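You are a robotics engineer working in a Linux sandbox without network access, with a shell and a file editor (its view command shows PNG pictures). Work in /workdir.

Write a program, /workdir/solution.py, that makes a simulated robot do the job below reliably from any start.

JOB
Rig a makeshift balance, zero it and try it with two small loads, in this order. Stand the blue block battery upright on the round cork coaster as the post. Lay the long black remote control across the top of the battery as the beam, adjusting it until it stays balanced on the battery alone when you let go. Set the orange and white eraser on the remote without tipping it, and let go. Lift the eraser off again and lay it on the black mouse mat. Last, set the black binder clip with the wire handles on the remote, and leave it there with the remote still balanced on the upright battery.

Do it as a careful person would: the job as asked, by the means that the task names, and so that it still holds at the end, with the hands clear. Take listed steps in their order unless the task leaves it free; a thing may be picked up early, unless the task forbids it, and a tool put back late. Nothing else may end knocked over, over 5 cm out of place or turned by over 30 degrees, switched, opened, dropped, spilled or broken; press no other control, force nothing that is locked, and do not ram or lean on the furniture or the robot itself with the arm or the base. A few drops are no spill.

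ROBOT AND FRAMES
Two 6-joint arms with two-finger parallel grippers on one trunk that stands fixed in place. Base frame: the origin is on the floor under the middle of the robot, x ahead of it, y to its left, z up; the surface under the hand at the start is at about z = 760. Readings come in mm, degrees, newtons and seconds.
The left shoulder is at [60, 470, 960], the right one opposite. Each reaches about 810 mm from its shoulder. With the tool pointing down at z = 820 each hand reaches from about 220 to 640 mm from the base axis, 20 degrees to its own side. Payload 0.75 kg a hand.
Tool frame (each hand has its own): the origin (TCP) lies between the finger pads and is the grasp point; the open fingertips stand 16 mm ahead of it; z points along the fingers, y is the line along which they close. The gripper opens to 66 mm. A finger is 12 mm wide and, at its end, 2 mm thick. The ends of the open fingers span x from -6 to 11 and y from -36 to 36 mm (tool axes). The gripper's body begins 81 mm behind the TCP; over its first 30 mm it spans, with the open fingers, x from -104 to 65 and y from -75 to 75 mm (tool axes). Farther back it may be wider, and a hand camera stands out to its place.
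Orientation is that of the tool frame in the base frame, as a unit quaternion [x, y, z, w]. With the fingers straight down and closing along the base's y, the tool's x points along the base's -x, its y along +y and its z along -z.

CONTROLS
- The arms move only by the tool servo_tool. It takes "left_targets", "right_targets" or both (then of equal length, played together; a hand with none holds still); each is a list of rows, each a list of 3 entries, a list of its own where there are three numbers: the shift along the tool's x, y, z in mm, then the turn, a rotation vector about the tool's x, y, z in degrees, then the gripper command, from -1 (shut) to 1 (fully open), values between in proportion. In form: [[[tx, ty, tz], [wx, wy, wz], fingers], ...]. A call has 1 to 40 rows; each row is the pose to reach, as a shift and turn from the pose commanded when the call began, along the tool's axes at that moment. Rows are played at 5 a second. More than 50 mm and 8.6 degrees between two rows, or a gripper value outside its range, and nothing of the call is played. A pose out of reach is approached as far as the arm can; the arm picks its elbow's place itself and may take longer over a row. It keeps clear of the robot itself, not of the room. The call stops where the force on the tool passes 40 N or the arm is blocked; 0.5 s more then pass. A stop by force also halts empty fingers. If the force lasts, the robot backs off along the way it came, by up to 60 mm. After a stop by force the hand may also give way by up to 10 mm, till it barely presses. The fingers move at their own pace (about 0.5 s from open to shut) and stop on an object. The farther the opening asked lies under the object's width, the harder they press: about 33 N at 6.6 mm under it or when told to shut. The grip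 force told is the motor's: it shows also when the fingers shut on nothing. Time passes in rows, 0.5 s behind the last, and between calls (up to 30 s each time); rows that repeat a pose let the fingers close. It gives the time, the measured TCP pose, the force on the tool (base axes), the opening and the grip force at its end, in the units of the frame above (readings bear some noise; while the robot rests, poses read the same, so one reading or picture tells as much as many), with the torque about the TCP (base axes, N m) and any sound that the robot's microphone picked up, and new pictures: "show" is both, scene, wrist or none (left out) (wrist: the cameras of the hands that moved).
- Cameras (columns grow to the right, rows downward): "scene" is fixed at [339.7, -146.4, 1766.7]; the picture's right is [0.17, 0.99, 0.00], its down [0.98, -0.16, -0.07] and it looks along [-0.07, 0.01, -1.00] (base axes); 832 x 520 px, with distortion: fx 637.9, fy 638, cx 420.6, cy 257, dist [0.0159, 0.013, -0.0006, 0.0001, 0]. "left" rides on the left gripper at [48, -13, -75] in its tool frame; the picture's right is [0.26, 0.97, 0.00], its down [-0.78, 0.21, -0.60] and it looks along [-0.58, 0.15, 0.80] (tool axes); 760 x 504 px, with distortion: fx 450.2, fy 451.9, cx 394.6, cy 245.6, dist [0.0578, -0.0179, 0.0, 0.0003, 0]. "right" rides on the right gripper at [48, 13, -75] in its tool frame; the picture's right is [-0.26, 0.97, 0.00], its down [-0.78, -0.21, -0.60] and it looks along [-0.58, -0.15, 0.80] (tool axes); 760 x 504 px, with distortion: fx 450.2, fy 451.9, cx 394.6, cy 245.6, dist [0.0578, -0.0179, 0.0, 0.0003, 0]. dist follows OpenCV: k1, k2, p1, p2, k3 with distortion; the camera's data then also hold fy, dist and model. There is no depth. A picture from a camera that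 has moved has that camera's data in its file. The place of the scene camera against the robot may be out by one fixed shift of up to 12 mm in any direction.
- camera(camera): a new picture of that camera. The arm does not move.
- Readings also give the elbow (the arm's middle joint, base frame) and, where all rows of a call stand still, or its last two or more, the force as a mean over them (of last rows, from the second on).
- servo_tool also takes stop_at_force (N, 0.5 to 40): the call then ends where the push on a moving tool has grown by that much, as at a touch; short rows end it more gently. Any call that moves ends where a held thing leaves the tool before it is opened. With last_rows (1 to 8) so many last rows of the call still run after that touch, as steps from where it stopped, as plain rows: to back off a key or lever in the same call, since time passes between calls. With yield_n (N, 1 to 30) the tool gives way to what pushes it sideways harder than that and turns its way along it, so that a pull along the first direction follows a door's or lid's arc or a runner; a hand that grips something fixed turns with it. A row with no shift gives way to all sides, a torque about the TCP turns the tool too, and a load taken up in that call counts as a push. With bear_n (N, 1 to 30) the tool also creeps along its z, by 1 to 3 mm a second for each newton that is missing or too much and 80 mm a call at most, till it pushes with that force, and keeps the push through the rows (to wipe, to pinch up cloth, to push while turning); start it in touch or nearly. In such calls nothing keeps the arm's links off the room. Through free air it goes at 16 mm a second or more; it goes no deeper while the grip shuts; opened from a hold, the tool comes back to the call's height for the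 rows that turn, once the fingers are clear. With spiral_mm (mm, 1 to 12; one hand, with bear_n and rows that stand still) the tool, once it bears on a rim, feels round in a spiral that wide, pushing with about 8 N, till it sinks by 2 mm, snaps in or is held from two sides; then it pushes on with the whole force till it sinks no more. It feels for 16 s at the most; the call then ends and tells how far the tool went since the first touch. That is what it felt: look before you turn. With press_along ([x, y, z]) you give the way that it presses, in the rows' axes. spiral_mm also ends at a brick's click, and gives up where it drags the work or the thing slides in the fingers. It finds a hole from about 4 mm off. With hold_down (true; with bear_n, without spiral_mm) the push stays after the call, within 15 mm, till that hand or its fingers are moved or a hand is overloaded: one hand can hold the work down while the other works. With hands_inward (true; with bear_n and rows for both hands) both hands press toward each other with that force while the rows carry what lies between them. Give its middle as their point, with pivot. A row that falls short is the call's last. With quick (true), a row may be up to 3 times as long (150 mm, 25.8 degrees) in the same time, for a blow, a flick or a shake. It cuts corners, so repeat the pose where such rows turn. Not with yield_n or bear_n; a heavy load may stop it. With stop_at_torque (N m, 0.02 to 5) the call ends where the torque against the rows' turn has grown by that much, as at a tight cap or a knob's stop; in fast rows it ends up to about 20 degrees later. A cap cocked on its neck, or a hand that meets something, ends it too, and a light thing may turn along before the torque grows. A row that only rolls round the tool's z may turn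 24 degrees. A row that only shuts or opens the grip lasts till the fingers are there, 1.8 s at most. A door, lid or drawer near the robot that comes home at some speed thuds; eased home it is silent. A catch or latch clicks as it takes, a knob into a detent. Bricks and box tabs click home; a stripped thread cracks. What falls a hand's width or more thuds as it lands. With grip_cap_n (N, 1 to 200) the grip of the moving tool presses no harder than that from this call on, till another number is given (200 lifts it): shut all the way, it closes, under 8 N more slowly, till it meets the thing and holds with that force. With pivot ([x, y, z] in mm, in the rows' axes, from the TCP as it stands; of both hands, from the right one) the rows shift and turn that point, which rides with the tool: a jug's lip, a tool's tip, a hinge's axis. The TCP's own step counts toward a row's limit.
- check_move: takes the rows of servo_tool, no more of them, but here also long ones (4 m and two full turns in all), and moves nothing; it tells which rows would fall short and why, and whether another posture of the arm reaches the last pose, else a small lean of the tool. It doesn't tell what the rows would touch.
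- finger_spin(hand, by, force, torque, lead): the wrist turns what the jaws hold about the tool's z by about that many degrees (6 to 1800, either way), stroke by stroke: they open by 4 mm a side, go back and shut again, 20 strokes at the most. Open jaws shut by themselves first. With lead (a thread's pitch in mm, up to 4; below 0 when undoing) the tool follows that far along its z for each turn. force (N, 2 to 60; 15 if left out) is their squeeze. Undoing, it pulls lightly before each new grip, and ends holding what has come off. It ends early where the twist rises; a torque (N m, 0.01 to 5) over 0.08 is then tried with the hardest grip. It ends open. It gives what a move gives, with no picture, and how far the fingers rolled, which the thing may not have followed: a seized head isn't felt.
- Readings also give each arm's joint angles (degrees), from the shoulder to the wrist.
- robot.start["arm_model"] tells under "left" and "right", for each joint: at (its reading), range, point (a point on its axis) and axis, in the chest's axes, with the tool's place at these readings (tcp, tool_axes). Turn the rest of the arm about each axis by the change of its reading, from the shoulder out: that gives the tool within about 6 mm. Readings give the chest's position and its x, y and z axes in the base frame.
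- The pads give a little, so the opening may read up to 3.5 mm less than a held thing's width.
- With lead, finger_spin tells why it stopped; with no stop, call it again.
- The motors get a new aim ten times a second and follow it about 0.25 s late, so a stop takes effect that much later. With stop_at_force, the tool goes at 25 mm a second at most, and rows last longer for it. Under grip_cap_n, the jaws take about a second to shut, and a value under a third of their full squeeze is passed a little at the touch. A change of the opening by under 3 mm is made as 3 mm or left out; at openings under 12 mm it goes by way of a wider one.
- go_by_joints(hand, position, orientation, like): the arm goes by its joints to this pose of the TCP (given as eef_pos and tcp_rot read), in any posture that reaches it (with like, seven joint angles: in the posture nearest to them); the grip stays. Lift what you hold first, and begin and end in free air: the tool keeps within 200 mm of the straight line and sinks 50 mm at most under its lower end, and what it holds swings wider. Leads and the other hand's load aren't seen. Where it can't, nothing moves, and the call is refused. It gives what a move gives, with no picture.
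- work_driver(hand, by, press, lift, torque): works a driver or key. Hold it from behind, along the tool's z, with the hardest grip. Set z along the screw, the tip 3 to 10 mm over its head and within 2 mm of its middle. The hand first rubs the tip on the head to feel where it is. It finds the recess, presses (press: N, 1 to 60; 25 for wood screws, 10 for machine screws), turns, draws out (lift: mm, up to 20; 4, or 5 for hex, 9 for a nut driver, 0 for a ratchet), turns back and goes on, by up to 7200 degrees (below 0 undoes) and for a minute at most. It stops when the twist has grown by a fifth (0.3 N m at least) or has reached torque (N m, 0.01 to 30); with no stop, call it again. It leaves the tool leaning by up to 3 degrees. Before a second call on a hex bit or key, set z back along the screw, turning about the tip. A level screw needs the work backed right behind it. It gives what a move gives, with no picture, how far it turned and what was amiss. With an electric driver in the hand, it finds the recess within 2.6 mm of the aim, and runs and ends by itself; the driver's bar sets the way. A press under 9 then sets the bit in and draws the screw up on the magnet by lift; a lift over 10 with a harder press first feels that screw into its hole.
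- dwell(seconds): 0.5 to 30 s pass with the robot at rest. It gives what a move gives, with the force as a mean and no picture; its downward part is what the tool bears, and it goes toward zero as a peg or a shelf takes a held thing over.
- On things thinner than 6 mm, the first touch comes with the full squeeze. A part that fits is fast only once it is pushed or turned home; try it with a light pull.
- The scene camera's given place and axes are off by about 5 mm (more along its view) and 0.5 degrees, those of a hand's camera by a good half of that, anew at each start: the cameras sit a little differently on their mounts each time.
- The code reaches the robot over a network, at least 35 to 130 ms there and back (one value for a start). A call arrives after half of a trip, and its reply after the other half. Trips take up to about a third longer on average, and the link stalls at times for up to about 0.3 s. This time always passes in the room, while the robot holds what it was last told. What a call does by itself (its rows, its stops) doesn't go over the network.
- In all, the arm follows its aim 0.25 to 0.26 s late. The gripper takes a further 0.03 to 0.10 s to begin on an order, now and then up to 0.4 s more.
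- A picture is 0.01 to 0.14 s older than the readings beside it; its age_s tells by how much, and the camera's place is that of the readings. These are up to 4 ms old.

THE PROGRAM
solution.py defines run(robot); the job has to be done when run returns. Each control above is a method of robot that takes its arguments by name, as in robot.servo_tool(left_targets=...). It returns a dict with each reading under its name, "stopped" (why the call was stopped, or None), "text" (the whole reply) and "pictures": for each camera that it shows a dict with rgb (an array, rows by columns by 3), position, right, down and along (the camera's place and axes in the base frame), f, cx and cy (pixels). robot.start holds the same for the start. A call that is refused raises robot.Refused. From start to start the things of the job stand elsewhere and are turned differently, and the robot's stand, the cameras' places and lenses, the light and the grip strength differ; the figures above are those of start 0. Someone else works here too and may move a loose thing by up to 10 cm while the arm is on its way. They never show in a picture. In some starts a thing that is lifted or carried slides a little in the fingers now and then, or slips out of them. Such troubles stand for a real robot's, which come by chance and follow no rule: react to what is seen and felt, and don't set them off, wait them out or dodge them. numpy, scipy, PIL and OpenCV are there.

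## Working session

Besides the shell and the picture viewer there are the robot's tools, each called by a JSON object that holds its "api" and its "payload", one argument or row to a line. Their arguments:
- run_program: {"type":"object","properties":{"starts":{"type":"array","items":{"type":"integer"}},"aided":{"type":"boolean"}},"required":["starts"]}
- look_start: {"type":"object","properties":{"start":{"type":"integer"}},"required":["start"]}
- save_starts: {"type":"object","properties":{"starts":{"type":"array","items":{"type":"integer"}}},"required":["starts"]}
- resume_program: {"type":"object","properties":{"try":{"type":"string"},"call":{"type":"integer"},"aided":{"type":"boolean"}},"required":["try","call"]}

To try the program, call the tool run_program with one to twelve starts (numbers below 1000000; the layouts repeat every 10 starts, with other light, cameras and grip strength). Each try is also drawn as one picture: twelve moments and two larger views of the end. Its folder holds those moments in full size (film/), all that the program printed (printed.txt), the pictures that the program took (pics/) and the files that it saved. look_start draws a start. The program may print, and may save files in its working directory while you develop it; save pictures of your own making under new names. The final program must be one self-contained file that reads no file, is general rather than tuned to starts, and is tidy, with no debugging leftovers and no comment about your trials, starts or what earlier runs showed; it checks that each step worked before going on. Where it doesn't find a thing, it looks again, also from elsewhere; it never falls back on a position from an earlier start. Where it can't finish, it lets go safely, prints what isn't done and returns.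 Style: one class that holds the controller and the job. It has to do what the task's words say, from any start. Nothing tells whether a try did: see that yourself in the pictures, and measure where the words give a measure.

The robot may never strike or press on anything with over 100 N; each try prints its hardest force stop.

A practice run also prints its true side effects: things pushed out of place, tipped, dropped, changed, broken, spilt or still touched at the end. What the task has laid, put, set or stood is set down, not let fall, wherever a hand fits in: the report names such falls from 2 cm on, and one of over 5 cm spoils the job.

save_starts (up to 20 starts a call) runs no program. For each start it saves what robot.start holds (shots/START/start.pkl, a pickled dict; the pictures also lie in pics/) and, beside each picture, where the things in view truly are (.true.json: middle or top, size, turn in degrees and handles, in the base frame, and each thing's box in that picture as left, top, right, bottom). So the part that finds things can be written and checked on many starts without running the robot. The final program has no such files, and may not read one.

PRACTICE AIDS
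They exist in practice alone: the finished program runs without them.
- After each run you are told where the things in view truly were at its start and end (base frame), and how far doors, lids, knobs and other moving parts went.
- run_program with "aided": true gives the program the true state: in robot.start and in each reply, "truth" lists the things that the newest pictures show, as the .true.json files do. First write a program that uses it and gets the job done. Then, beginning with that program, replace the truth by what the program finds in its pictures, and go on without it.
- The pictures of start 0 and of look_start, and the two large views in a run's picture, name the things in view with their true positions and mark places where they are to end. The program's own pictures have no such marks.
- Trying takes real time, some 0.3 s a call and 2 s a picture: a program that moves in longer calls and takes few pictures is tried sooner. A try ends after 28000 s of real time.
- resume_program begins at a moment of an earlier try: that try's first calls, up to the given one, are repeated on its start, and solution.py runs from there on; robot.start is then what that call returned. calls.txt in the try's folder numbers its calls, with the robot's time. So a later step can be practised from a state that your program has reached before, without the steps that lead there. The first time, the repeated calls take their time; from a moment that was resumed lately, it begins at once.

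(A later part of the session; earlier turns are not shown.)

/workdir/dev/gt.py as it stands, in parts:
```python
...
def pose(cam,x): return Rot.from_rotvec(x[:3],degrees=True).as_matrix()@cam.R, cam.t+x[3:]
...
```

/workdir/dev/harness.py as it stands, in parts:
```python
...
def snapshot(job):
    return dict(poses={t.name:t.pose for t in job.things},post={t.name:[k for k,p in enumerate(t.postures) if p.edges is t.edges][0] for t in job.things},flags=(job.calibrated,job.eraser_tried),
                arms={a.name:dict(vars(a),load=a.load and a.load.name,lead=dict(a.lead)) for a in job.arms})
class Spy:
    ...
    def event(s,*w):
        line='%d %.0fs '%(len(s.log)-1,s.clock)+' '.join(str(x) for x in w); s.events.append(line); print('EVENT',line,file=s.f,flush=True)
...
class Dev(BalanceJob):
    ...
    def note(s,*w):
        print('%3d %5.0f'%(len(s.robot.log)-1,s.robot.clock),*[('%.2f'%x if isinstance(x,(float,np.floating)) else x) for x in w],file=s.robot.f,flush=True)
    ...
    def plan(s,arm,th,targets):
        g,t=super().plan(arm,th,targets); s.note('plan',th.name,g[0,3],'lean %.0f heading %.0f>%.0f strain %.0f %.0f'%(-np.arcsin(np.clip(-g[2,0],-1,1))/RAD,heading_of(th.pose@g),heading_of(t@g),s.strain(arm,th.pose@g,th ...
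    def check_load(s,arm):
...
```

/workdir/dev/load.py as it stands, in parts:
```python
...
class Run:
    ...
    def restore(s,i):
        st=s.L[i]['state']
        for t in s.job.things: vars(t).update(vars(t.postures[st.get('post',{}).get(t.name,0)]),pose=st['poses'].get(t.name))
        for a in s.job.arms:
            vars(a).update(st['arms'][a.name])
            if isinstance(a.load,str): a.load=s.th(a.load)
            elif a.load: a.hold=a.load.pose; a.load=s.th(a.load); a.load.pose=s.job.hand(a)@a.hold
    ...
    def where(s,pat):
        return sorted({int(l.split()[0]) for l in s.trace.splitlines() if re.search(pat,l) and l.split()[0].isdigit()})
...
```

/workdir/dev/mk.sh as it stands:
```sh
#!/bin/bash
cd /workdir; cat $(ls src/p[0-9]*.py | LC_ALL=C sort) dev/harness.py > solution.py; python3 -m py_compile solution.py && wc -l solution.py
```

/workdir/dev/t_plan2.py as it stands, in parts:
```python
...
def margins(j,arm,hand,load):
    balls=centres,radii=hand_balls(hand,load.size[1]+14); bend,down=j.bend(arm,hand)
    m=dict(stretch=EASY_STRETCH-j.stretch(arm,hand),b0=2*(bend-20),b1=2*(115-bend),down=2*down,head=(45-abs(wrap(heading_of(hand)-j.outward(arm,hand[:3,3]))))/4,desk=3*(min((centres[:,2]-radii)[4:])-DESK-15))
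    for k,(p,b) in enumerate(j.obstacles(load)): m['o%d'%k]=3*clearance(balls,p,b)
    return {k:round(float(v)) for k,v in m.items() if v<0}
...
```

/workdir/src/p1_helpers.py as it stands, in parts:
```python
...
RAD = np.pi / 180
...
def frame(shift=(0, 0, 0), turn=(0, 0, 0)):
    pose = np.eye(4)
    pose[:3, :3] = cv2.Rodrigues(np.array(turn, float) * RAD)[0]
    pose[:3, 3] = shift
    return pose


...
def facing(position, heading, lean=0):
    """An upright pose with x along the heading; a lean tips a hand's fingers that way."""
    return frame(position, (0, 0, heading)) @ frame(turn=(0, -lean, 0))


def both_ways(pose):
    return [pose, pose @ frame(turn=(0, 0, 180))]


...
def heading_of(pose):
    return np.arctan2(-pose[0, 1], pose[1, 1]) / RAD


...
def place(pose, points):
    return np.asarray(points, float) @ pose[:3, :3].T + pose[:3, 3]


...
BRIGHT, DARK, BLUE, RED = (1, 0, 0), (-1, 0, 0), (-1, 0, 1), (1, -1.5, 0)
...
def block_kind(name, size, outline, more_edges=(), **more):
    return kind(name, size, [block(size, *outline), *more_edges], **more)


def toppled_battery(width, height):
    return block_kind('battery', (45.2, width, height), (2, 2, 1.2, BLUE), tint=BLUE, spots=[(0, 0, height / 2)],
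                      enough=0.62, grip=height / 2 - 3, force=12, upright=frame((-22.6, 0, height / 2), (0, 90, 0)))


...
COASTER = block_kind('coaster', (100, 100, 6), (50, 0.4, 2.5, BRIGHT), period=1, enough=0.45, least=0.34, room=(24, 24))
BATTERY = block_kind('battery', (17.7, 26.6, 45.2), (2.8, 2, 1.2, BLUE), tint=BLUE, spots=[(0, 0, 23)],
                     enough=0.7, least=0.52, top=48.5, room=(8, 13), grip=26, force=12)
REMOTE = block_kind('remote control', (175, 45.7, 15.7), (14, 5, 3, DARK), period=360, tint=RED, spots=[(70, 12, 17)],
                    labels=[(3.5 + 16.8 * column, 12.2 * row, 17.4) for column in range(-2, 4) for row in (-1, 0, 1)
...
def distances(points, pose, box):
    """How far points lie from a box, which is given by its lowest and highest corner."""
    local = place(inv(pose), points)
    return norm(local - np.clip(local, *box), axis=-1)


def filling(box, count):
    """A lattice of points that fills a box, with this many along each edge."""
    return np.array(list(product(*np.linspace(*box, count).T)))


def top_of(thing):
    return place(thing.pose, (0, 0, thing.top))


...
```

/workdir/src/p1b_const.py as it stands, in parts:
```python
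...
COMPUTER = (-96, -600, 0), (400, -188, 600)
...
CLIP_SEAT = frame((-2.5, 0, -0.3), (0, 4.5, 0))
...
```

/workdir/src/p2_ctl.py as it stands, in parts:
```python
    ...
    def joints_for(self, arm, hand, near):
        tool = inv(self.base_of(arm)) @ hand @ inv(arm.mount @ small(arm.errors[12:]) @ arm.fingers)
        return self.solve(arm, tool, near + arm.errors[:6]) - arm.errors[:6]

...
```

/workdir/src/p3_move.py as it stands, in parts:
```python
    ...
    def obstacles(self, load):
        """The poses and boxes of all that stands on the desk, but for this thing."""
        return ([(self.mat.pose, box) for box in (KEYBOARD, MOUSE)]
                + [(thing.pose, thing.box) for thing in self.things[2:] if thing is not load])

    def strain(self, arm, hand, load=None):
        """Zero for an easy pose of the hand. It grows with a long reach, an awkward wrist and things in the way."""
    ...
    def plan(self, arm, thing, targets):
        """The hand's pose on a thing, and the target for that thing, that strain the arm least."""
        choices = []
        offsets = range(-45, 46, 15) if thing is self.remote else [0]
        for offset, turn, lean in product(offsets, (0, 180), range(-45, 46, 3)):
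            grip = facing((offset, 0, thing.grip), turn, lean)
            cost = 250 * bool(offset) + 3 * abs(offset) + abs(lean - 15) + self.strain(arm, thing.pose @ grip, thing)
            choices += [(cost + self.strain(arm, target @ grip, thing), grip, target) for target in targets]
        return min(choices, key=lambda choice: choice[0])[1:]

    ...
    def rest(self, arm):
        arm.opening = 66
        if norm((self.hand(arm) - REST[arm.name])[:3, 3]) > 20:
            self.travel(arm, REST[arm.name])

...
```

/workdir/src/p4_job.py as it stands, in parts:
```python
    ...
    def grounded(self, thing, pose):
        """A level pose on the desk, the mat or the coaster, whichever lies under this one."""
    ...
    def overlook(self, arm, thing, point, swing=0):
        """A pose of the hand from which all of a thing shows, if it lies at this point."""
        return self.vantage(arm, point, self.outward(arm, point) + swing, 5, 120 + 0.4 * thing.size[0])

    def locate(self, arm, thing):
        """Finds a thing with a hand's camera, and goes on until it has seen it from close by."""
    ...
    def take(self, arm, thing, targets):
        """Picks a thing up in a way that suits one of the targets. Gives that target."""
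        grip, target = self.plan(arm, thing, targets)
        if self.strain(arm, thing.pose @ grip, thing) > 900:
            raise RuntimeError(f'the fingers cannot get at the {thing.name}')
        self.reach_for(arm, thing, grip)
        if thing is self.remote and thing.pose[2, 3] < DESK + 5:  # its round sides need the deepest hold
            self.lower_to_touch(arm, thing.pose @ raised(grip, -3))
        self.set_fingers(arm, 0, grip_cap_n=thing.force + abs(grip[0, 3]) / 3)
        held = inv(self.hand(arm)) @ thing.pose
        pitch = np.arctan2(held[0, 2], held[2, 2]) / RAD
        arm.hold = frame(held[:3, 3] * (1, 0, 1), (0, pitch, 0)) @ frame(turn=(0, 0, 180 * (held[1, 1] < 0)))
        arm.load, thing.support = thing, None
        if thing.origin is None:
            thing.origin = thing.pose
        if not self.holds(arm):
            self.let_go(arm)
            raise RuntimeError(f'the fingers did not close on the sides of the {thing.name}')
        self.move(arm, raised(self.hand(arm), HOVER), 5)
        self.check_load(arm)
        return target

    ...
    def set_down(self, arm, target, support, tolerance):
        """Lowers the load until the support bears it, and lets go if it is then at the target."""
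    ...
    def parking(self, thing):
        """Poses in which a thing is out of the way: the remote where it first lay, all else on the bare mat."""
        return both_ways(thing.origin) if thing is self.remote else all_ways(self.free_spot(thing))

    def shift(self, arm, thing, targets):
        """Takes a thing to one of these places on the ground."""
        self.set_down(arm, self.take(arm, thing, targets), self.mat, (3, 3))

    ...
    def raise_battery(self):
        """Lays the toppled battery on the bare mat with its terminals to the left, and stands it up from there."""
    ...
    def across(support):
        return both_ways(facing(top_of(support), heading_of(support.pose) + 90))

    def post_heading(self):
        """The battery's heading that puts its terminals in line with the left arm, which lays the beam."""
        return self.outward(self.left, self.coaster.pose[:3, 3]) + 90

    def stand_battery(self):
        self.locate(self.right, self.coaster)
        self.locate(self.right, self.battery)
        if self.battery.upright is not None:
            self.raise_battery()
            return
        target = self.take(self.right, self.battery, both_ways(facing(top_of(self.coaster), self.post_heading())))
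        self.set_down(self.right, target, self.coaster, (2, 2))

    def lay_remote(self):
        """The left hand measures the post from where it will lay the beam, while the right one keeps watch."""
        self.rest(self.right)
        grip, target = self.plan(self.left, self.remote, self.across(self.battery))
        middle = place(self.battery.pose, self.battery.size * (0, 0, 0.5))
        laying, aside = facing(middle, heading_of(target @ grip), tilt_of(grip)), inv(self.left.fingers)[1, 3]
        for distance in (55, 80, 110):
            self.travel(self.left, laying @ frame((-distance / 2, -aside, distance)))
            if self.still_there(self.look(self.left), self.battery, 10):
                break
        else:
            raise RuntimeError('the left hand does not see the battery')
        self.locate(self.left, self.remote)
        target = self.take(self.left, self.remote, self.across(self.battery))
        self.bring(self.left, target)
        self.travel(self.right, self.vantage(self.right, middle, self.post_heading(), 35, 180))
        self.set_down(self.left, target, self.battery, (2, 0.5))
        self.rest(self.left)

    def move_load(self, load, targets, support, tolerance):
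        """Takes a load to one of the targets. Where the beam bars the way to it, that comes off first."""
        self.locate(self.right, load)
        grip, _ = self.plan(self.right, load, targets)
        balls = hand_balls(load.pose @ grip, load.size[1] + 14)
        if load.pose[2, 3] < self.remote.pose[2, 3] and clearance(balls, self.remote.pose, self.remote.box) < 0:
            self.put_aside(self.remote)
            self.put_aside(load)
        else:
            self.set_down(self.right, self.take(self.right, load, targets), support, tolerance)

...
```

{"api": "run_program", "payload": {
  "starts": [120,123,125,129],
  "aided": true
}}

```text
start 120: the program ran to its end; ended at 553 s after 270 calls; force stops 0; side effects: none; picture: runs/022_start120/film.png
truly, at the start (base frame, mm): block battery middle [410.0, -180.0, 787.0], turned -90.0 degrees; coaster middle [430.0, -60.0, 766.0], turned -90.0 degrees; remote control middle [290.0, 168.0, 769.0], turned 175.0 degrees; eraser middle [330.0, -50.0, 769.0], turned -90.0 degrees; mouse mat middle [421.0, -143.0, 761.0], turned -91.0 degrees; binder clip middle [330.0, -160.0, 771.0], turned 0.0 degrees; number pad enter key middle [370.0, 47.0, 786.0], slid to -0.0 (shut 0.0, open 4.0); number pad dot key middle [360.0, 66.0, 785.0], slid to -0.0 (shut 0.0, open 4.0); number pad three key middle [379.0, 66.0, 786.0], slid to -0.0 (shut 0.0, open 4.0); number pad two key middle [379.0, 85.0, 786.0], slid to -0.0 (shut 0.0, open 4.0); number pad zero key middle [360.0, 95.0, 785.0], slid to -0.0 (shut 0.0, open 4.0); number pad six key middle [398.0, 66.0, 787.0], slid to -0.0 (shut 0.0, open 4.0); number pad plus key middle [408.0, 47.0, 788.0], slid to -0.0 (shut 0.0, open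 4.0); number pad five key middle [398.0, 85.0, 787.0], slid to -0.0 (shut 0.0, open 4.0); number pad one key middle [379.0, 104.0, 786.0], slid to -0.0 (shut 0.0, open 4.0); number pad nine key middle [417.0, 67.0, 788.0], slid to -0.0 (shut 0.0, open 4.0)
truly, at the end (base frame, mm): block battery middle [432.0, -60.0, 793.0], turned -52.0 degrees; coaster middle [431.0, -60.0, 766.0], turned -90.0 degrees; remote control middle [431.0, -59.0, 826.0], turned -142.0 degrees; eraser middle [422.0, -188.0, 769.0], turned 180.0 degrees; mouse mat middle [422.0, -142.0, 761.0], turned -91.0 degrees; binder clip middle [442.0, -52.0, 841.0], turned -53.0 degrees; space key middle [358.0, 335.0, 785.0], slid to -0.0 (shut 0.0, open 4.0); second alt key middle [358.0, 264.0, 785.0], slid to -0.0 (shut 0.0, open 4.0); n key middle [377.0, 319.0, 786.0], slid to -0.0 (shut 0.0, open 4.0); m key middle [377.0, 300.0, 786.0], slid to -0.0 (shut 0.0, open 4.0); b key middle [377.0, 338.0, 786.0], slid to -0.0 (shut 0.0, open 4.0); comma key middle [377.0, 281.0, 786.0], slid to -0.0 (shut 0.0, open 4.0); fn key middle [358.0, 240.0, 785.0], slid to -0.0 (shut 0.0, open 4.0); v key middle [376.0, 357.0, 786.0], slid to -0.0 (shut 0.0, open 4.0); dot key middle [377.0, 262.0, 786.0], slid to -0.0 (shut 0.0, open 4.0); j key middle [396.0, 309.0, 787.0], slid to -0.0 (shut 0.0, open 4.0)
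truly, parts that move: number pad enter key slides from 0 (shut) to 4 (open) mm: -0 at the start, -0 to -0 on the way, -0 at the end; number pad dot key slides from 0 (shut) to 4 (open) mm: -0 at the start, -0 to -0 on the way, -0 at the end; number pad three key slides from 0 (shut) to 4 (open) mm: -0 at the start, -0 to -0 on the way, -0 at the end; number pad two key slides from 0 (shut) to 4 (open) mm: -0 at the start, -0 to -0 on the way, -0 at the end; number pad zero key slides from 0 (shut) to 4 (open) mm: -0 at the start, -0 to -0 on the way, -0 at the end; number pad six key slides from 0 (shut) to 4 (open) mm: -0 at the start, -0 to -0 on the way, -0 at the end; number pad plus key slides from 0 (shut) to 4 (open) mm: -0 at the start, -0 to -0 on the way, -0 at the end; number pad five key slides from 0 (shut) to 4 (open) mm: -0 at the start, -0 to -0 on the way, -0 at the end
key 281.0
The job is done.
calls 271 pictures 59 real 531 s events 0

start 123: the program ran to its end; ended at 582 s after 285 calls; force stops 0; side effects: none; picture: runs/022_start123/film.png
truly, at the start (base frame, mm): block battery middle [410.0, -180.0, 787.0], turned -90.0 degrees; coaster middle [430.0, -60.0, 766.0], turned -90.0 degrees; remote control middle [283.0, 124.0, 769.0], turned 13.0 degrees; eraser middle [330.0, -50.0, 769.0], turned -90.0 degrees; mouse mat middle [421.0, -143.0, 761.0], turned -91.0 degrees; binder clip middle [330.0, -160.0, 771.0], turned 0.0 degrees; number pad enter key middle [370.0, 47.0, 786.0], slid to -0.0 (shut 0.0, open 4.0); number pad dot key middle [360.0, 66.0, 785.0], slid to -0.0 (shut 0.0, open 4.0); number pad three key middle [379.0, 66.0, 786.0], slid to -0.0 (shut 0.0, open 4.0); number pad six key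 middle [398.0, 66.0, 787.0], slid to -0.0 (shut 0.0, open 4.0); number pad plus key middle [408.0, 47.0, 788.0], slid to -0.0 (shut 0.0, open 4.0); number pad two key middle [379.0, 85.0, 786.0], slid to -0.0 (shut 0.0, open 4.0); number pad zero key middle [360.0, 95.0, 785.0], slid to -0.0 (shut 0.0, open 4.0); number pad five key middle [398.0, 85.0, 787.0], slid to -0.0 (shut 0.0, open 4.0); number pad nine key middle [417.0, 67.0, 788.0], slid to -0.0 (shut 0.0, open 4.0); number pad one key middle [379.0, 104.0, 786.0], slid to -0.0 (shut 0.0, open 4.0)
truly, at the end (base frame, mm): block battery middle [431.0, -59.0, 793.0], turned -53.0 degrees; coaster middle [430.0, -60.0, 766.0], turned -90.0 degrees; remote control middle [428.0, -57.0, 826.0], turned 37.0 degrees; eraser middle [421.0, -186.0, 769.0], turned 180.0 degrees; mouse mat middle [422.0, -142.0, 761.0], turned -91.0 degrees; binder clip middle [439.0, -50.0, 841.0], turned -53.0 degrees; space key middle [358.0, 335.0, 785.0], slid to -0.0 (shut 0.0, open 4.0); second alt key middle [358.0, 264.0, 785.0], slid to -0.0 (shut 0.0, open 4.0); m key middle [377.0, 300.0, 786.0], slid to -0.0 (shut 0.0, open 4.0); n key middle [377.0, 319.0, 786.0], slid to -0.0 (shut 0.0, open 4.0); comma key middle [377.0, 281.0, 786.0], slid to -0.0 (shut 0.0, open 4.0); b key middle [377.0, 338.0, 786.0], slid to -0.0 (shut 0.0, open 4.0); fn key middle [358.0, 240.0, 785.0], slid to -0.0 (shut 0.0, open 4.0); dot key middle [377.0, 262.0, 786.0], slid to -0.0 (shut 0.0, open 4.0); v key middle [376.0, 357.0, 786.0], slid to -0.0 (shut 0.0, open 4.0); j key middle [396.0, 309.0, 787.0], slid to -0.0 (shut 0.0, open 4.0)
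truly, parts that move: number pad enter key slides from 0 (shut) to 4 (open) mm: -0 at the start, -0 to -0 on the way, -0 at the end; number pad dot key slides from 0 (shut) to 4 (open) mm: -0 at the start, -0 to -0 on the way, -0 at the end; number pad three key slides from 0 (shut) to 4 (open) mm: -0 at the start, -0 to -0 on the way, -0 at the end; number pad six key slides from 0 (shut) to 4 (open) mm: -0 at the start, -0 to -0 on the way, -0 at the end; number pad plus key slides from 0 (shut) to 4 (open) mm: -0 at the start, -0 to -0 on the way, -0 at the end; number pad two key slides from 0 (shut) to 4 (open) mm: -0 at the start, -0 to -0 on the way, -0 at the end; number pad zero key slides from 0 (shut) to 4 (open) mm: -0 at the start, -0 to -0 on the way, -0 at the end; number pad five key slides from 0 (shut) to 4 (open) mm: -0 at the start, -0 to -0 on the way, -0 at the end
key 268.9
The job is done.
calls 286 pictures 59 real 549 s events 2

start 125: the program ran to its end; ended at 600 s after 296 calls; force stops 0; side effects: none; picture: runs/022_start125/film.png
truly, at the start (base frame, mm): block battery middle [460.0, -130.0, 787.0], turned -90.0 degrees; coaster middle [480.0, -10.0, 766.0], turned -90.0 degrees; remote control middle [336.0, 164.0, 769.0], turned -179.0 degrees; eraser middle [380.0, 0.0, 769.0], turned -90.0 degrees; mouse mat middle [471.0, -93.0, 761.0], turned -91.0 degrees; binder clip middle [380.0, -110.0, 771.0], turned 0.0 degrees; number pad dot key middle [410.0, 116.0, 785.0], slid to -0.0 (shut 0.0, open 4.0); number pad enter key middle [420.0, 97.0, 786.0], slid to -0.0 (shut 0.0, open 4.0); number pad zero key middle [410.0, 145.0, 785.0], slid to -0.0 (shut 0.0, open 4.0); number pad three key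 middle [429.0, 116.0, 786.0], slid to -0.0 (shut 0.0, open 4.0); number pad two key middle [429.0, 135.0, 786.0], slid to -0.0 (shut 0.0, open 4.0); number pad six key middle [448.0, 116.0, 787.0], slid to -0.0 (shut 0.0, open 4.0); number pad one key middle [429.0, 154.0, 786.0], slid to -0.0 (shut 0.0, open 4.0); right key middle [409.0, 178.0, 785.0], slid to -0.0 (shut 0.0, open 4.0); number pad plus key middle [458.0, 97.0, 788.0], slid to -0.0 (shut 0.0, open 4.0); computer glass door middle [599.0, -281.0, 996.0], turned to 0.0 degrees (shut 0.0, open 48.0)
truly, at the end (base frame, mm): block battery middle [482.0, -10.0, 793.0], turned -48.0 degrees; coaster middle [480.0, -10.0, 766.0], turned -90.0 degrees; remote control middle [482.0, -9.0, 826.0], turned -138.0 degrees; eraser middle [471.0, -138.0, 769.0], turned 180.0 degrees; mouse mat middle [472.0, -92.0, 761.0], turned -91.0 degrees; binder clip middle [492.0, 0.0, 841.0], turned -48.0 degrees; second alt key middle [408.0, 314.0, 785.0], slid to -0.0 (shut 0.0, open 4.0); fn key middle [408.0, 290.0, 785.0], slid to -0.0 (shut 0.0, open 4.0); menu key middle [409.0, 266.0, 785.0], slid to -0.0 (shut 0.0, open 4.0); second ctrl key middle [409.0, 242.0, 785.0], slid to -0.0 (shut 0.0, open 4.0); dot key middle [427.0, 311.0, 786.0], slid to -0.0 (shut 0.0, open 4.0); slash key middle [427.0, 292.0, 786.0], slid to -0.0 (shut 0.0, open 4.0); comma key middle [427.0, 331.0, 786.0], slid to -0.0 (shut 0.0, open 4.0); space key middle [408.0, 385.0, 785.0], slid to -0.0 (shut 0.0, open 4.0); m key middle [427.0, 350.0, 786.0], slid to -0.0 (shut 0.0, open 4.0); second shift key middle [428.0, 257.0, 786.0], slid to -0.0 (shut 0.0, open 4.0)
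truly, parts that move: number pad dot key slides from 0 (shut) to 4 (open) mm: -0 at the start, -0 to -0 on the way, -0 at the end; number pad enter key slides from 0 (shut) to 4 (open) mm: -0 at the start, -0 to -0 on the way, -0 at the end; number pad zero key slides from 0 (shut) to 4 (open) mm: -0 at the start, -0 to -0 on the way, -0 at the end; number pad three key slides from 0 (shut) to 4 (open) mm: -0 at the start, -0 to -0 on the way, -0 at the end; number pad two key slides from 0 (shut) to 4 (open) mm: -0 at the start, -0 to -0 on the way, -0 at the end; number pad six key slides from 0 (shut) to 4 (open) mm: -0 at the start, -0 to -0 on the way, -0 at the end; number pad one key slides from 0 (shut) to 4 (open) mm: -0 at the start, -0 to -0 on the way, -0 at the end; right key slides from 0 (shut) to 4 (open) mm: -0 at the start, -0 to -0 on the way, -0 at the end
key 319.9
The job is done.
calls 297 pictures 61 real 586 s events 1

start 129: the program ran to its end; ended at 588 s after 275 calls; force stops 0; side effects: none; picture: runs/022_start129/film.png
truly, at the start (base frame, mm): block battery middle [460.0, -180.0, 787.0], turned -90.0 degrees; coaster middle [480.0, -60.0, 766.0], turned -90.0 degrees; remote control middle [330.0, 121.0, 769.0], turned -10.0 degrees; eraser middle [380.0, -50.0, 769.0], turned -90.0 degrees; mouse mat middle [471.0, -143.0, 761.0], turned -91.0 degrees; binder clip middle [380.0, -160.0, 771.0], turned 0.0 degrees; number pad dot key middle [410.0, 66.0, 785.0], slid to -0.0 (shut 0.0, open 4.0); number pad enter key middle [420.0, 47.0, 786.0], slid to -0.0 (shut 0.0, open 4.0); number pad zero key middle [410.0, 95.0, 785.0], slid to -0.0 (shut 0.0, open 4.0); number pad three key middle [429.0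, 66.0, 786.0], slid to -0.0 (shut 0.0, open 4.0); number pad two key middle [429.0, 85.0, 786.0], slid to -0.0 (shut 0.0, open 4.0); number pad one key middle [429.0, 104.0, 786.0], slid to -0.0 (shut 0.0, open 4.0); number pad six key middle [448.0, 66.0, 787.0], slid to -0.0 (shut 0.0, open 4.0); right key middle [409.0, 128.0, 785.0], slid to -0.0 (shut 0.0, open 4.0); number pad five key middle [448.0, 85.0, 787.0], slid to -0.0 (shut 0.0, open 4.0); number pad plus key middle [458.0, 47.0, 788.0], slid to -0.0 (shut 0.0, open 4.0)
truly, at the end (base frame, mm): block battery middle [480.0, -59.0, 793.0], turned -51.0 degrees; coaster middle [481.0, -60.0, 766.0], turned -90.0 degrees; remote control middle [478.0, -58.0, 826.0], turned 39.0 degrees; eraser middle [471.0, -188.0, 769.0], turned 180.0 degrees; mouse mat middle [472.0, -142.0, 761.0], turned -91.0 degrees; binder clip middle [489.0, -51.0, 841.0], turned -52.0 degrees; space key middle [408.0, 335.0, 785.0], slid to -0.0 (shut 0.0, open 4.0); second alt key middle [408.0, 264.0, 785.0], slid to -0.0 (shut 0.0, open 4.0); n key middle [427.0, 319.0, 786.0], slid to -0.0 (shut 0.0, open 4.0); m key middle [427.0, 300.0, 786.0], slid to -0.0 (shut 0.0, open 4.0); fn key middle [408.0, 240.0, 785.0], slid to -0.0 (shut 0.0, open 4.0); b key middle [427.0, 338.0, 786.0], slid to -0.0 (shut 0.0, open 4.0); comma key middle [427.0, 281.0, 786.0], slid to -0.0 (shut 0.0, open 4.0); v key middle [426.0, 357.0, 786.0], slid to -0.0 (shut 0.0, open 4.0); dot key middle [427.0, 261.0, 786.0], slid to -0.0 (shut 0.0, open 4.0); alt key middle [407.0, 407.0, 785.0], slid to -0.0 (shut 0.0, open 4.0)
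truly, parts that move: number pad dot key slides from 0 (shut) to 4 (open) mm: -0 at the start, -0 to -0 on the way, -0 at the end; number pad enter key slides from 0 (shut) to 4 (open) mm: -0 at the start, -0 to -0 on the way, -0 at the end; number pad zero key slides from 0 (shut) to 4 (open) mm: -0 at the start, -0 to -0 on the way, -0 at the end; number pad three key slides from 0 (shut) to 4 (open) mm: -0 at the start, -0 to -0 on the way, -0 at the end; number pad two key slides from 0 (shut) to 4 (open) mm: -0 at the start, -0 to -0 on the way, -0 at the end; number pad one key slides from 0 (shut) to 4 (open) mm: -0 at the start, -0 to -0 on the way, -0 at the end; number pad six key slides from 0 (shut) to 4 (open) mm: -0 at the start, -0 to -0 on the way, -0 at the end; right key slides from 0 (shut) to 4 (open) mm: -0 at the start, -0 to -0 on the way, -0 at the end
key 339.7
The job is done.
calls 276 pictures 59 real 554 s events 0
```

```bash
cd /workdir; for s in 120 123 125 129; do echo == $s; grep -E "EVENT" runs/022_start$s/trace.txt | cut -c1-140; sed -n '/spot left remote/,/PROGRESS/p' runs/022_start$s/trace.txt | grep -E "plan|touch|load|measure right|spot right" | cut -c1-135| head -12; done
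```

```text
== 120
 93   210 plan remote control 0.00 lean 27 heading -95>-52 strain 0 0
111   236 touch 10 steps [ 0.5 -0.9  3.1] > [-0.1 -2.0 -1.0]
114   242   load remote control gap 45.50 loose 0.88 at [ 293.0  168.8  773.2] -95 tilt 1.1 | true-est [-1.0 -0.0 -0.7] yaw -0 tilt 1
122   269   load remote control gap 45.50 loose 0.76 at [434.9 -58.5 834.0] -52 tilt 0.1 | true-est [ 0.6 -0.2 -0.5] yaw -0 tilt 0
123   269   measure right battery 0.63 at [437.6 -60.8 768.5] 36 tilt 0.1 | true-est [-0.7  1.4  0.4] yaw 2 tilt 0
138   284 touch 13 steps [ 0.9  0.4  4.5] > [ 0.3  0.3  0.7]
139   284   load remote control gap 45.50 loose 0.82 at [435.4 -59.1 817.9] -52 tilt 0.1 | true-est [ 0.5  0.6 -0.4] yaw -0 tilt 0
140   284   measure right battery 1.00 at [438.6 -61.4 768.4] 31 tilt 0.1 | true-est [-1.4  2.4  0.6] yaw 7 tilt 0
147   306   spot right remote control 0.78 at [436.6 -59.7 817.1] -52 tilt 0.0 | true-est [-1.3 -0.8  0.4] yaw 0 tilt 0
== 123
EVENT 122 263s SLID remote control [-3.0 -0.0 -6.0] tilt 0>1 yaw 13.0>25.0 at [296.0, -21.0, 833.0]
EVENT 127 277s refit remote control [-0.6 -0.3 -7.3  0.1  0.5  0.0]
 97   216 plan remote control 0.00 lean 24 heading -76>-53 strain 94 19
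116   245 touch 10 steps [ 1.6 -0.3  2.8] > [ 0.3 -0.7 -1.2]
119   251   load remote control gap 45.40 loose 0.84 at [ 281.7  127.0  773.2] 104 tilt 0.6 | true-est [ 1.2 -1.0 -0.7] yaw -0 tilt 0
127   277   load remote control gap 45.40 loose 0.72 at [433.0 -56.0 829.2] 128 tilt 0.4 | true-est [ 2.0  0.3 -0.7] yaw -0 tilt 0
128   277   measure right battery 0.94 at [435.7 -57.6 768.9] 33 tilt 0.1 | true-est [-2.1  2.5  0.1] yaw 4 tilt 0
150   304 touch 13 steps [ 0.9 -0.3  4.0] > [-0.6 -0.2  0.8]
151   304   load remote control gap 45.40 loose 0.76 at [431.7 -55.4 818.2] 127 tilt 0.4 | true-est [ 1.4  0.4 -0.7] yaw -0 tilt 0
152   304   measure right battery 0.98 at [436.0 -57.2 768.8] 33 tilt 0.1 | true-est [-1.9  3.3  0.2] yaw 4 tilt 0
159   327   spot right remote control 0.77 at [431.4 -55.2 817.1] 127 tilt 0.4 | true-est [ 1.0  0.3  0.4] yaw 0 tilt 0
== 125
EVENT 125 280s SLID remote control [-0.0 -0.0 -4.0] tilt 0>0 yaw -179.0>-138.0 at [482.0, -9.0, 826.0]
 92   213 plan remote control 0.00 lean 24 heading -88>-47 strain 0 0
110   242 touch 9 steps [-0.7 -0.2  2.1] > [-1.1 -0.8 -0.9]
113   247   load remote control gap 45.60 loose 0.84 at [ 336.9  164.5  774.2] -89 tilt 0.7 | true-est [-1.6  0.7 -0.7] yaw -0 tilt 0
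121   273   load remote control gap 45.60 loose 0.86 at [484.6  -5.9 832.7] -47 tilt 0.2 | true-est [-0.7  0.3 -0.2] yaw -0 tilt 0
122   273   measure right battery 0.79 at [488.0  -7.4 768.8] 35 tilt 0.0 | true-est [-0.6  1.9  0.2] yaw 7 tilt 0
136   288 touch 11 steps [ 1.3 -0.0  4.3] > [ 1.3 -0.4  4.1]
137   288   load remote control gap 45.60 loose 0.85 at [485.9  -7.4 821.6] -47 tilt 0.1 | true-est [-0.6  1.1 -4.1] yaw -0 tilt 0
138   288   measure right battery 0.84 at [487.8  -7.5 768.7] 34 tilt 0.0 | true-est [-1.1  1.1  0.3] yaw 8 tilt 0
145   309   spot right remote control 0.75 at [487.4  -6.4 817.0] -48 tilt 0.0 | true-est [-0.1 -1.3  0.5] yaw -0 tilt 0
== 129
102   233 plan remote control 0.00 lean 36 heading -100>-52 strain 0 0
116   259 touch 7 steps [ 1.6 -0.4  2.3] > [ 0.9 -1.3  0.1]
119   264   load remote control gap 45.50 loose 0.78 at [ 330.9  117.5  775.0] 80 tilt 0.5 | true-est [ 1.2 -0.5 -0.5] yaw -0 tilt 0
126   290   load remote control gap 45.50 loose 0.72 at [479.7 -61.6 832.5] 128 tilt 0.2 | true-est [ 1.1 -0.9  0.0] yaw -0 tilt 0
127   290   measure right battery 0.94 at [482.1 -65.4 768.7] 31 tilt 0.0 | true-est [ 1.1  0.7  0.3] yaw 7 tilt 0
140   306 touch 10 steps [ 0.9 -0.0  4.6] > [ 1.0 -0.6  0.1]
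141   306   load remote control gap 45.50 loose 0.72 at [480.6 -64.1 817.4] 128 tilt 0.1 | true-est [ 1.4 -1.2  0.1] yaw 0 tilt 0
142   306   measure right battery 0.89 at [482.9 -64.9 768.6] 31 tilt 0.0 | true-est [ 0.2  0.8  0.4] yaw 8 tilt 0
148   327   spot right remote control 0.76 at [482.0 -62.5 817.0] 128 tilt 0.0 | true-est [ 1.1  0.8  0.5] yaw 1 tilt 0
```

```bash
cd /workdir/dev; cat > t_moved.py <<'E'
from load import *
from t_plan2m import margins
rng=np.random.default_rng(int(sys.argv[1]))
for run in sys.argv[2:]:
    R=Run(run); j=R.job
    for name,arm in (('battery',j.right),('remote',j.left),('eraser',j.right),('binder',j.right)):
        i=R.where('plan '+name)[0]; k=min(x for x in range(i+1,len(R.L)) if 'state' in R.L[x]); R.restore(k)
        th=next(t for t in j.things if name in t.name); p0=th.pose; out=[]; n=0
        T={'battery':lambda:both_ways(facing(top_of(j.coaster),j.post_heading())),'remote':lambda:j.across(j.battery),'eraser':lambda:j.across(j.remote),'binder':lambda:[p@CLIP_SEAT for p in j.across(j.remote)]}[name]()
        while n<(24 if name=='remote' else 40):
            a,r=rng.uniform(0,6.283),rng.uniform(30,100); th.pose=j.grounded(th,frame((r*np.cos(a),r*np.sin(a),0))@p0)
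            P=place(th.pose,filling(th.box,8))
            obs=j.obstacles(th)+[(j.coaster.pose,j.coaster.box),(j.mat.pose,COMPUTER)]
            if min(distances(P,p,b).min() for p,b in obs)<6 or place(inv(j.mat.pose),P)[:,0].min()<-175: continue
            n+=1; g,t=j.plan(arm,th,T); s=j.strain(arm,th.pose@g,th); s2=j.strain(arm,t@g,th)
            o=j.strain(arm,j.overlook(arm,th,th.pose[:3,3]))
            if s>300 or s2>300 or o>300: out.append('%s s%.0f/%.0f/%.0f%s%s'%(th.pose[:2,3].round().astype(int),s,s2,o,margins(j,arm,th.pose@g,th),' off%d'%g[0,3] if g[0,3] else ''))
        print(run[-3:],name,len(out),'of',n,*out[:6],sep=' ; ')
E
sed -n 1,6p t_plan2.py > t_plan2m.py
(python3 t_moved.py 1 022_start120 022_start123 021_start114 > /tmp/m1.txt &  python3 t_moved.py 2 022_start125 022_start129 021_start102 > /tmp/m2.txt; wait); cat /tmp/m1.txt /tmp/m2.txt | cut -c1-420
```

```text
120 ; battery ; 5 ; of ; 40 ; [ 379 -259] s605/0/0{} ; [ 470 -252] s451/2/3{} ; [ 447 -273] s1631/84/5{} ; [ 370 -265] s596/285/0{'down': -17} ; [ 457 -263] s877/84/5{}
120 ; remote ; 8 ; of ; 24 ; [ 317  201] s329/0/0{'head': -1, 'o0': -18} ; [ 314  206] s313/0/0{'head': -1, 'o0': -18} ; [ 320  227] s522/0/0{'head': -1, 'o0': -23} ; [ 323  185] s900/0/0{'head': 0, 'o0': -30} ; [ 323  210] s901/0/0{'head': -1, 'o0': -30} ; [ 314  220] s308/0/0{'head': -1, 'o0': -18}
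120 ; eraser ; 2 ; of ; 40 ; [367 -37] s457/86/0{'o3': -21} ; [351  -6] s1253/429/0{'o3': -35}
120 ; binder ; 1 ; of ; 40 ; [ 352 -268] s395/22/0{'head': -20}
123 ; battery ; 5 ; of ; 40 ; [ 395 -253] s490/0/0{} ; [ 402 -265] s1178/0/0{} ; [ 424 -273] s1914/1/0{} ; [ 473 -250] s469/73/4{} ; [ 438 -274] s2020/73/10{}
123 ; remote ; 0 ; of ; 24
123 ; eraser ; 3 ; of ; 40 ; [362 -28] s526/323/0{'o3': -23} ; [360 -26] s444/323/0{'o3': -21} ; [360 -11] s2177/0/0{'o3': -47}
123 ; binder ; 4 ; of ; 40 ; [ 382 -255] s382/0/0{'head': -20} ; [ 354 -267] s396/11/1{'head': -20} ; [ 360 -261] s393/11/4{'head': -20} ; [ 368 -241] s411/0/0{'head': -20}
114 ; battery ; 3 ; of ; 40 ; [ 406 -219] s1260/0/0{} ; [ 401 -206] s499/0/4{} ; [ 391 -212] s831/0/0{}
114 ; remote ; 0 ; of ; 24
114 ; eraser ; 4 ; of ; 40 ; [ 328   55] s528/191/0{'o3': -23} ; [ 321   59] s312/60/0{'o3': -18} ; [ 326   53] s327/60/0{'o3': -18} ; [ 351   43] s2181/98/0{'stretch': -5, 'o3': -46}
114 ; binder ; 8 ; of ; 40 ; [ 368 -208] s455/0/0{'head': -21} ; [ 360 -173] s503/0/0{'head': -22} ; [ 277 -204] s573/0/0{'head': -24} ; [ 361 -135] s411/8/0{'o4': -11} ; [ 363 -150] s736/0/0{'head': -23, 'o4': -15} ; [ 348 -163] s527/0/0{'head': -23}
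125 ; battery ; 1 ; of ; 40 ; [ 425 -209] s640/26/3{}
125 ; remote ; 5 ; of ; 24 ; [ 366  165] s503/0/0{'o0': -22} ; [ 370  173] s900/0/0{'o0': -30} ; [ 369  178] s900/0/0{'head': 0, 'o0': -30} ; [ 369  199] s807/0/0{'head': -1, 'o0': -28} ; [ 369  219] s704/0/0{'head': -1, 'o0': -27}
125 ; eraser ; 4 ; of ; 40 ; [ 404   36] s911/203/0{'o3': -30} ; [ 369   79] s353/14/0{'stretch': -9, 'o3': -17} ; [ 398   46] s1373/203/0{'o3': -37} ; [ 376   65] s725/203/0{'o3': -27}
125 ; binder ; 21 ; of ; 40 ; [ 414 -178] s442/2/0{'head': -21} ; [ 407 -146] s480/2/2{'head': -22} ; [ 347 -206] s475/0/0{'head': -22} ; [ 402 -218] s410/0/0{'head': -20} ; [ 414 -190] s430/0/4{'head': -21} ; [ 398 -184] s449/0/0{'head': -21}
129 ; battery ; 2 ; of ; 40 ; [ 438 -259] s454/0/0{} ; [ 455 -255] s308/0/0{}
129 ; remote ; 7 ; of ; 24 ; [ 364  138] s598/101/0{'head': -2, 'o0': -24} ; [ 355  161] s326/101/0{'head': -2, 'o0': -18} ; [ 355  105] s422/101/0{'head': -1, 'o0': -21} ; [ 355   96] s398/101/0{'head': 0, 'o0': -20} ; [ 362  161] s598/101/0{'head': -2, 'o0': -24} ; [ 364  161] s599/101/0{'head': -2, 'o0': -24}
129 ; eraser ; 5 ; of ; 40 ; [ 381   37] s915/0/0{'o0': -30, 'o3': -4} ; [413 -16] s2125/24/0{'o3': -46} ; [ 382    9] s1118/255/0{'stretch': -3, 'o3': -33} ; [413 -19] s2126/24/0{'o3': -46} ; [ 379   31] s921/0/0{'stretch': -1, 'o0': -30, 'o3': -4}
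129 ; binder ; 9 ; of ; 40 ; [ 376 -263] s383/0/0{'head': -20} ; [ 362 -271] s384/0/0{'head': -20} ; [ 415 -242] s378/0/5{'head': -19} ; [ 419 -235] s383/0/0{'head': -20} ; [ 399 -257] s373/0/0{'head': -19} ; [ 334 -258] s429/0/0{'head': -21}
102 ; battery ; 8 ; of ; 40 ; [ 507 -268] s1592/34/4{'b0': -2} ; [ 493 -271] s1785/34/4{'b0': -2} ; [ 492 -251] s446/0/0{} ; [ 481 -252] s476/0/1{} ; [ 430 -262] s947/0/1{} ; [ 515 -262] s1101/34/8{'b0': -1}
102 ; remote ; 0 ; of ; 24
102 ; eraser ; 3 ; of ; 40 ; [ 386   18] s1154/171/0{'stretch': -3, 'o3': -34} ; [413 -15] s2206/4/0{'o3': -47} ; [ 379    5] s302/28/0{'o3': -17}
102 ; binder ; 6 ; of ; 40 ; [ 404 -239] s379/0/0{'head': -19} ; [ 339 -240] s437/0/0{'head': -21} ; [ 406 -246] s369/0/0{'head': -19} ; [ 410 -215] s370/29/0{'head': -2} ; [ 409 -235] s380/0/3{'head': -19} ; [ 384 -249] s383/0/0{'head': -20}
```

```bash
cd /workdir; grep -H "MOVED" runs/0{13,14,15,16,17,19,20,21,22}*/trace.txt | grep -E "tilt 0>0" | awk '{print substr($0,6,150)}' | grep -vE "\[ ?-?[0-9]\.0 +-?[0-9]\.0 " | head -20
```

```text
015_start106/trace.txt:EVENT 290 583s MOVED binder clip [-2.0 87.0  0.0] tilt 0>0 yaw 0.0>0.0 at [328.0, -23.0, 771.0]
019_start113/trace.txt:EVENT 202 465s MOVED eraser [-0.0 31.0  0.0] tilt 0>0 yaw -90.0>-90.0 at [330.0, -19.0, 769.0]
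020_start117/trace.txt:EVENT 152 336s MOVED remote control [-31.0 -24.0 -49.0] tilt 0>0 yaw 42.0>33.0 at [448.0, -32.0, 777.0]
020_start118/trace.txt:EVENT 119 260s MOVED eraser [-10.0  -8.0   0.0] tilt 0>0 yaw -90.0>-76.0 at [370.0, -8.0, 769.0]
021_start100/trace.txt:EVENT 108 261s MOVED remote control [ 11.0  44.0   0.0] tilt 0>0 yaw 175.0>174.0 at [301.0, 212.0, 769.0]
```

```bash
cd /workdir/dev; cat > t_broad.py <<'E'
from load import *
BROAD=block_kind('battery', (26.6, 17.7, 45.2), (2.8, 2, 1.2, BLUE), least=0.52, top=48.5, grip=26, force=12)
for run in sys.argv[1:]:
    R=Run(run); j=R.job; arm=j.right; th=j.battery
    i=R.where('plan battery')[0]; k=min(x for x in range(i+1,len(R.L)) if 'state' in R.L[x]); R.restore(k); p0=th.pose; q=frame(turn=(0,0,90))
    for dx,dy in ((0,-55),(0,-70),(0,-85),(0,-100),(-30,-90),(30,-90),(60,-75),(45,0),(30,-30)):
        vars(th).update(vars(BATTERY),pose=frame((dx,dy,0))@p0)
        g,t=j.plan(arm,th,both_ways(facing(top_of(j.coaster),j.post_heading()))); o='%s %d %d usual %.0f/%.0f lean %.0f'%(run[-3:],dx,dy,j.strain(arm,th.pose@g,th),j.strain(arm,t@g,th),-np.arcsin(-g[2,0])/RAD)
        vars(th).update(vars(BROAD),pose=th.pose@q)
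        g,t=j.plan(arm,th,j.parking(th)); 
        Q=j.joints_for(arm,th.pose@g,arm.q)
        print(o,'| broad %.0f/%.0f lean %.0f head %.0f>%.0f'%(j.strain(arm,th.pose@g,th),j.strain(arm,t@g,th),-np.arcsin(-g[2,0])/RAD,heading_of(th.pose@g),heading_of(t@g)),Q.round().astype(int),'look %.0f'%j.strain(arm,j.overlook(arm,th,th.pose[:3,3])))
    print(arm.limits)
E
python3 t_broad.py 022_start120 022_start125 021_start114 022_start129 | grep -v "^ *\["; python3 -c "
from load import *
print(Run('022_start120').job.right.limits)"
```

```text
120 0 -55 usual 6/0 lean 18 | broad 9/0 lean -12 head 90>60 [ 40  33  94 -13  62 -45] look 0
120 0 -70 usual 316/0 lean 24 | broad 12/0 lean -15 head 90>60 [ 40  33  95 -16  64 -44] look 10
120 0 -85 usual 1079/2 lean 33 | broad 15/0 lean -21 head 90>60 [ 40  35  94 -20  68 -41] look 0
120 0 -100 usual 2215/2 lean 33 | broad 19/0 lean -24 head 90>60 [ 40  35  95 -23  69 -40] look 0
120 -30 -90 usual 1369/0 lean 21 | broad 13/0 lean -15 head 90>60 [ 40  28 104 -16  59 -42] look 0
120 30 -90 usual 1463/84 lean 36 | broad 22/0 lean -27 head 90>60 [ 39  41  84 -24  75 -42] look 6
120 60 -75 usual 621/84 lean 36 | broad 778/0 lean -27 head 90>60 [ 39  46  73 -24  80 -44] look 2
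120 45 0 usual 0/0 lean 15 | broad 6/0 lean -6 head 90>60 [ 40  42  76  -8  67 -48] look 3
120 30 -30 usual 0/0 lean 18 | broad 8/0 lean -12 head 90>60 [ 40  39  82 -13  68 -46] look 0
125 0 -55 usual 4/0 lean 21 | broad 41/2 lean -9 head 90>90 [ 39  44  72  -9  71 -47] look 0
125 0 -70 usual 282/0 lean 36 | broad 8/81 lean -18 head 90>120 [ 41  47  68 -15  79 -44] look 4
125 0 -85 usual 1010/0 lean 36 | broad 10/81 lean -21 head 90>120 [ 40  47  70 -18  80 -44] look 4
125 0 -100 usual 2178/0 lean 33 | broad 13/81 lean -27 head 90>120 [ 41  49  69 -22  84 -43] look 0
125 -30 -90 usual 1345/0 lean 21 | broad 9/81 lean -15 head 90>120 [ 40  39  83 -14  70 -44] look 0
125 30 -90 usual 1408/0 lean 36 | broad 26/81 lean -27 head 90>120 [ 40  55  55 -22  90 -46] look 4
125 60 -75 usual 520/26 lean 39 | broad 1342/81 lean -18 head 90>120 [ 37  58  47 -16  88 -51] look 10
125 45 0 usual 0/0 lean 21 | broad 252/23 lean 0 head 90>90 [ 38  55  50  -2  77 -52] look 2
125 30 -30 usual 0/0 lean 21 | broad 37/2 lean -9 head 90>90 [ 39  53  56  -9  80 -49] look 0
114 0 -55 usual 5/0 lean 24 | broad 2/0 lean -21 head 90>90 [ 47  43  77 -16  76 -35] look 5
114 0 -70 usual 288/0 lean 36 | broad 7/0 lean -24 head 90>90 [ 47  43  79 -18  77 -35] look 4
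114 0 -85 usual 996/0 lean 36 | broad 21/11 lean -27 head 90>90 [ 46  43  80 -20  78 -34] look 2
114 0 -100 usual 2167/0 lean 36 | broad 7/65 lean -36 head 90>120 [ 47  47  77 -25  85 -32] look 2
114 -30 -90 usual 1088/196 lean 45 | broad 5/0 lean -21 head 90>90 [ 47  36  92 -17  69 -33] look 0
114 30 -90 usual 1399/44 lean 39 | broad 8/65 lean -42 head 90>120 [ 47  56  61 -29  96 -36] look 8
114 60 -75 usual 476/196 lean 45 | broad 1116/65 lean -36 head 90>120 [ 45  59  51 -27  96 -40] look 5
114 45 0 usual 0/0 lean 21 | broad 28/0 lean -15 head 90>90 [ 46  54  54 -12  83 -39] look 0
114 30 -30 usual 0/0 lean 24 | broad 2/0 lean -24 head 90>90 [ 47  53  59 -18  86 -37] look 0
129 0 -55 usual 3/0 lean 15 | broad 16/0 lean -6 head 90>30 [ 32  36  87  -4  61 -54] look 0
129 0 -70 usual 287/0 lean 21 | broad 18/0 lean -12 head 90>30 [ 33  37  86  -9  65 -51] look 0
129 0 -85 usual 1038/0 lean 27 | broad 21/0 lean -15 head 90>30 [ 33  37  86 -12  66 -50] look 0
129 0 -100 usual 2209/0 lean 33 | broad 26/8 lean -21 head 90>90 [ 33  39  85 -17  69 -48] look 0
129 -30 -90 usual 1328/0 lean 18 | broad 19/0 lean -15 head 90>30 [ 34  33  95 -12  62 -48] look 0
129 30 -90 usual 1426/0 lean 33 | broad 28/8 lean -21 head 90>90 [ 32  44  75 -16  74 -50] look 4
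129 60 -75 usual 497/61 lean 36 | broad 659/8 lean -21 head 90>90 [ 32  51  62 -16  80 -53] look 0
129 45 0 usual 0/0 lean 15 | broad 10/0 lean 0 head 90>-0 [ 33  46  67   2  67 -57] look 0
129 30 -30 usual 0/0 lean 15 | broad 13/0 lean -6 head 90>30 [ 33  43  74  -3  67 -54] look 0
[[-175.00 -104.00    2.00 -175.00 -105.00 -175.00]
 [ 175.00   70.00  178.00  175.00  126.00  175.00]]
```

```bash
cd /workdir; python3 - <<'E'
def sub(f,a,b):
    s=open(f).read(); assert s.count(a)==1,(f,a,s.count(a)); open(f,'w').write(s.replace(a,b))
sub('src/p1_helpers.py','''def toppled_battery(width, height):''','''def standing_battery(length, width):
    return block_kind('battery', (length, width, 45.2), (2.8, 2, 1.2, BLUE), tint=BLUE, spots=[(0, 0, 23)],
                      enough=0.7, least=0.52, top=48.5, room=(8, 13), grip=26, force=12)


def toppled_battery(width, height):''')
sub('src/p1_helpers.py','''BATTERY = block_kind('battery', (17.7, 26.6, 45.2), (2.8, 2, 1.2, BLUE), tint=BLUE, spots=[(0, 0, 23)],
                     enough=0.7, least=0.52, top=48.5, room=(8, 13), grip=26, force=12)
''','''BATTERY, TURNED_BATTERY = standing_battery(17.7, 26.6), standing_battery(26.6, 17.7)
''')
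sub('src/p3_move.py','''        """The hand's pose on a thing, and the target for that thing, that strain the arm least."""''',
'''        """The easiest way to take a thing to one of the targets: its cost, the hand's pose on it, and the target."""''')
sub('src/p3_move.py','''key=lambda choice: choice[0])[1:]''','''key=lambda choice: choice[0])''')
sub('src/p4_job.py','''        grip, target = self.plan(arm, thing, targets)
        if self.strain(arm, thing.pose @ grip, thing) > 900:
''','''        cost, grip, target = self.plan(arm, thing, targets)
        if cost > 900:
''')
sub('src/p4_job.py','grip, target = self.plan(self.left','_, grip, target = self.plan(self.left')
sub('src/p4_job.py','grip, _ = self.plan(self.right','_, grip, _ = self.plan(self.right')
s=open('src/p4_job.py').read()
a=s.index('    def stand_battery'); b=s.index('    def lay_remote')
s=s[:a]+'''    def stand_battery(self):
        """From a tight place, the battery is first taken out by its broad faces."""
        arm, battery = self.right, self.battery
        self.locate(arm, self.coaster)
        self.locate(arm, battery)
        targets = both_ways(facing(top_of(self.coaster), self.post_heading()))
        if battery.upright is not None:
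            self.raise_battery()
        elif self.plan(arm, battery, targets)[0] > 300:
            vars(battery).update(vars(TURNED_BATTERY), pose=battery.pose @ frame(turn=(0, 0, 90)))
            self.shift(arm, battery, self.parking(battery))
        else:
            self.set_down(arm, self.take(arm, battery, targets), self.coaster, (2, 2))

'''+s[b:]
open('src/p4_job.py','w').write(s)
sub('dev/harness.py',"g,t=super().plan(arm,th,targets); s.note('plan',th.name,g[0,3],","c,g,t=super().plan(arm,th,targets); s.note('plan',th.name,g[0,3],'cost %.0f'%c,")
sub('dev/harness.py',"s.strain(arm,t@g,th))); return g,t","s.strain(arm,t@g,th))); return c,g,t")
sub('dev/harness.py',"[k for k,p in enumerate(t.postures) if p.edges is t.edges][0]","([k for k,p in enumerate(t.postures) if p.edges is t.edges]+[0])[0]")
s=open('dev/harness.py').read()
s+='''
# ---- pre-moves: the robot itself puts a thing elsewhere, then forgets it
PRE={281.0:('battery',(0,-92)),319.9:('battery',(0,-78)),268.9:('eraser',(20,30)),339.7:('binder clip',(10,-85))}
_progress=Dev.progress
def progress(s):
    if s.calibrated and getattr(s,'pre',None):
        (name,(dx,dy)),s.pre=s.pre,None; th=next(t for t in s.things if t.name==name); arm=s.right
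        s.locate(arm,th); old=th.pose
        if th is s.battery: vars(th).update(vars(TURNED_BATTERY),pose=th.pose@frame(turn=(0,0,90)))
        s.shift(arm,th,[frame((dx,dy,0))@th.pose]); s.rest(arm)
        vars(th).update(vars(th.postures[0]),pose=old,origin=None,support=None); s.robot.event('PREMOVED',name)
    return _progress(s)
Dev.progress=progress
_init2=Dev.__init__
def init2(s,robot):
    _init2(s,robot); s.pre=PRE.get(round(robot.start['right_eef_pos'][0],1))
Dev.__init__=init2
'''
open('dev/harness.py','w').write(s)
E
dev/mk.sh; awk 'length>120{print FILENAME": "FNR}' src/*.py
```

```text
1377 solution.py
```

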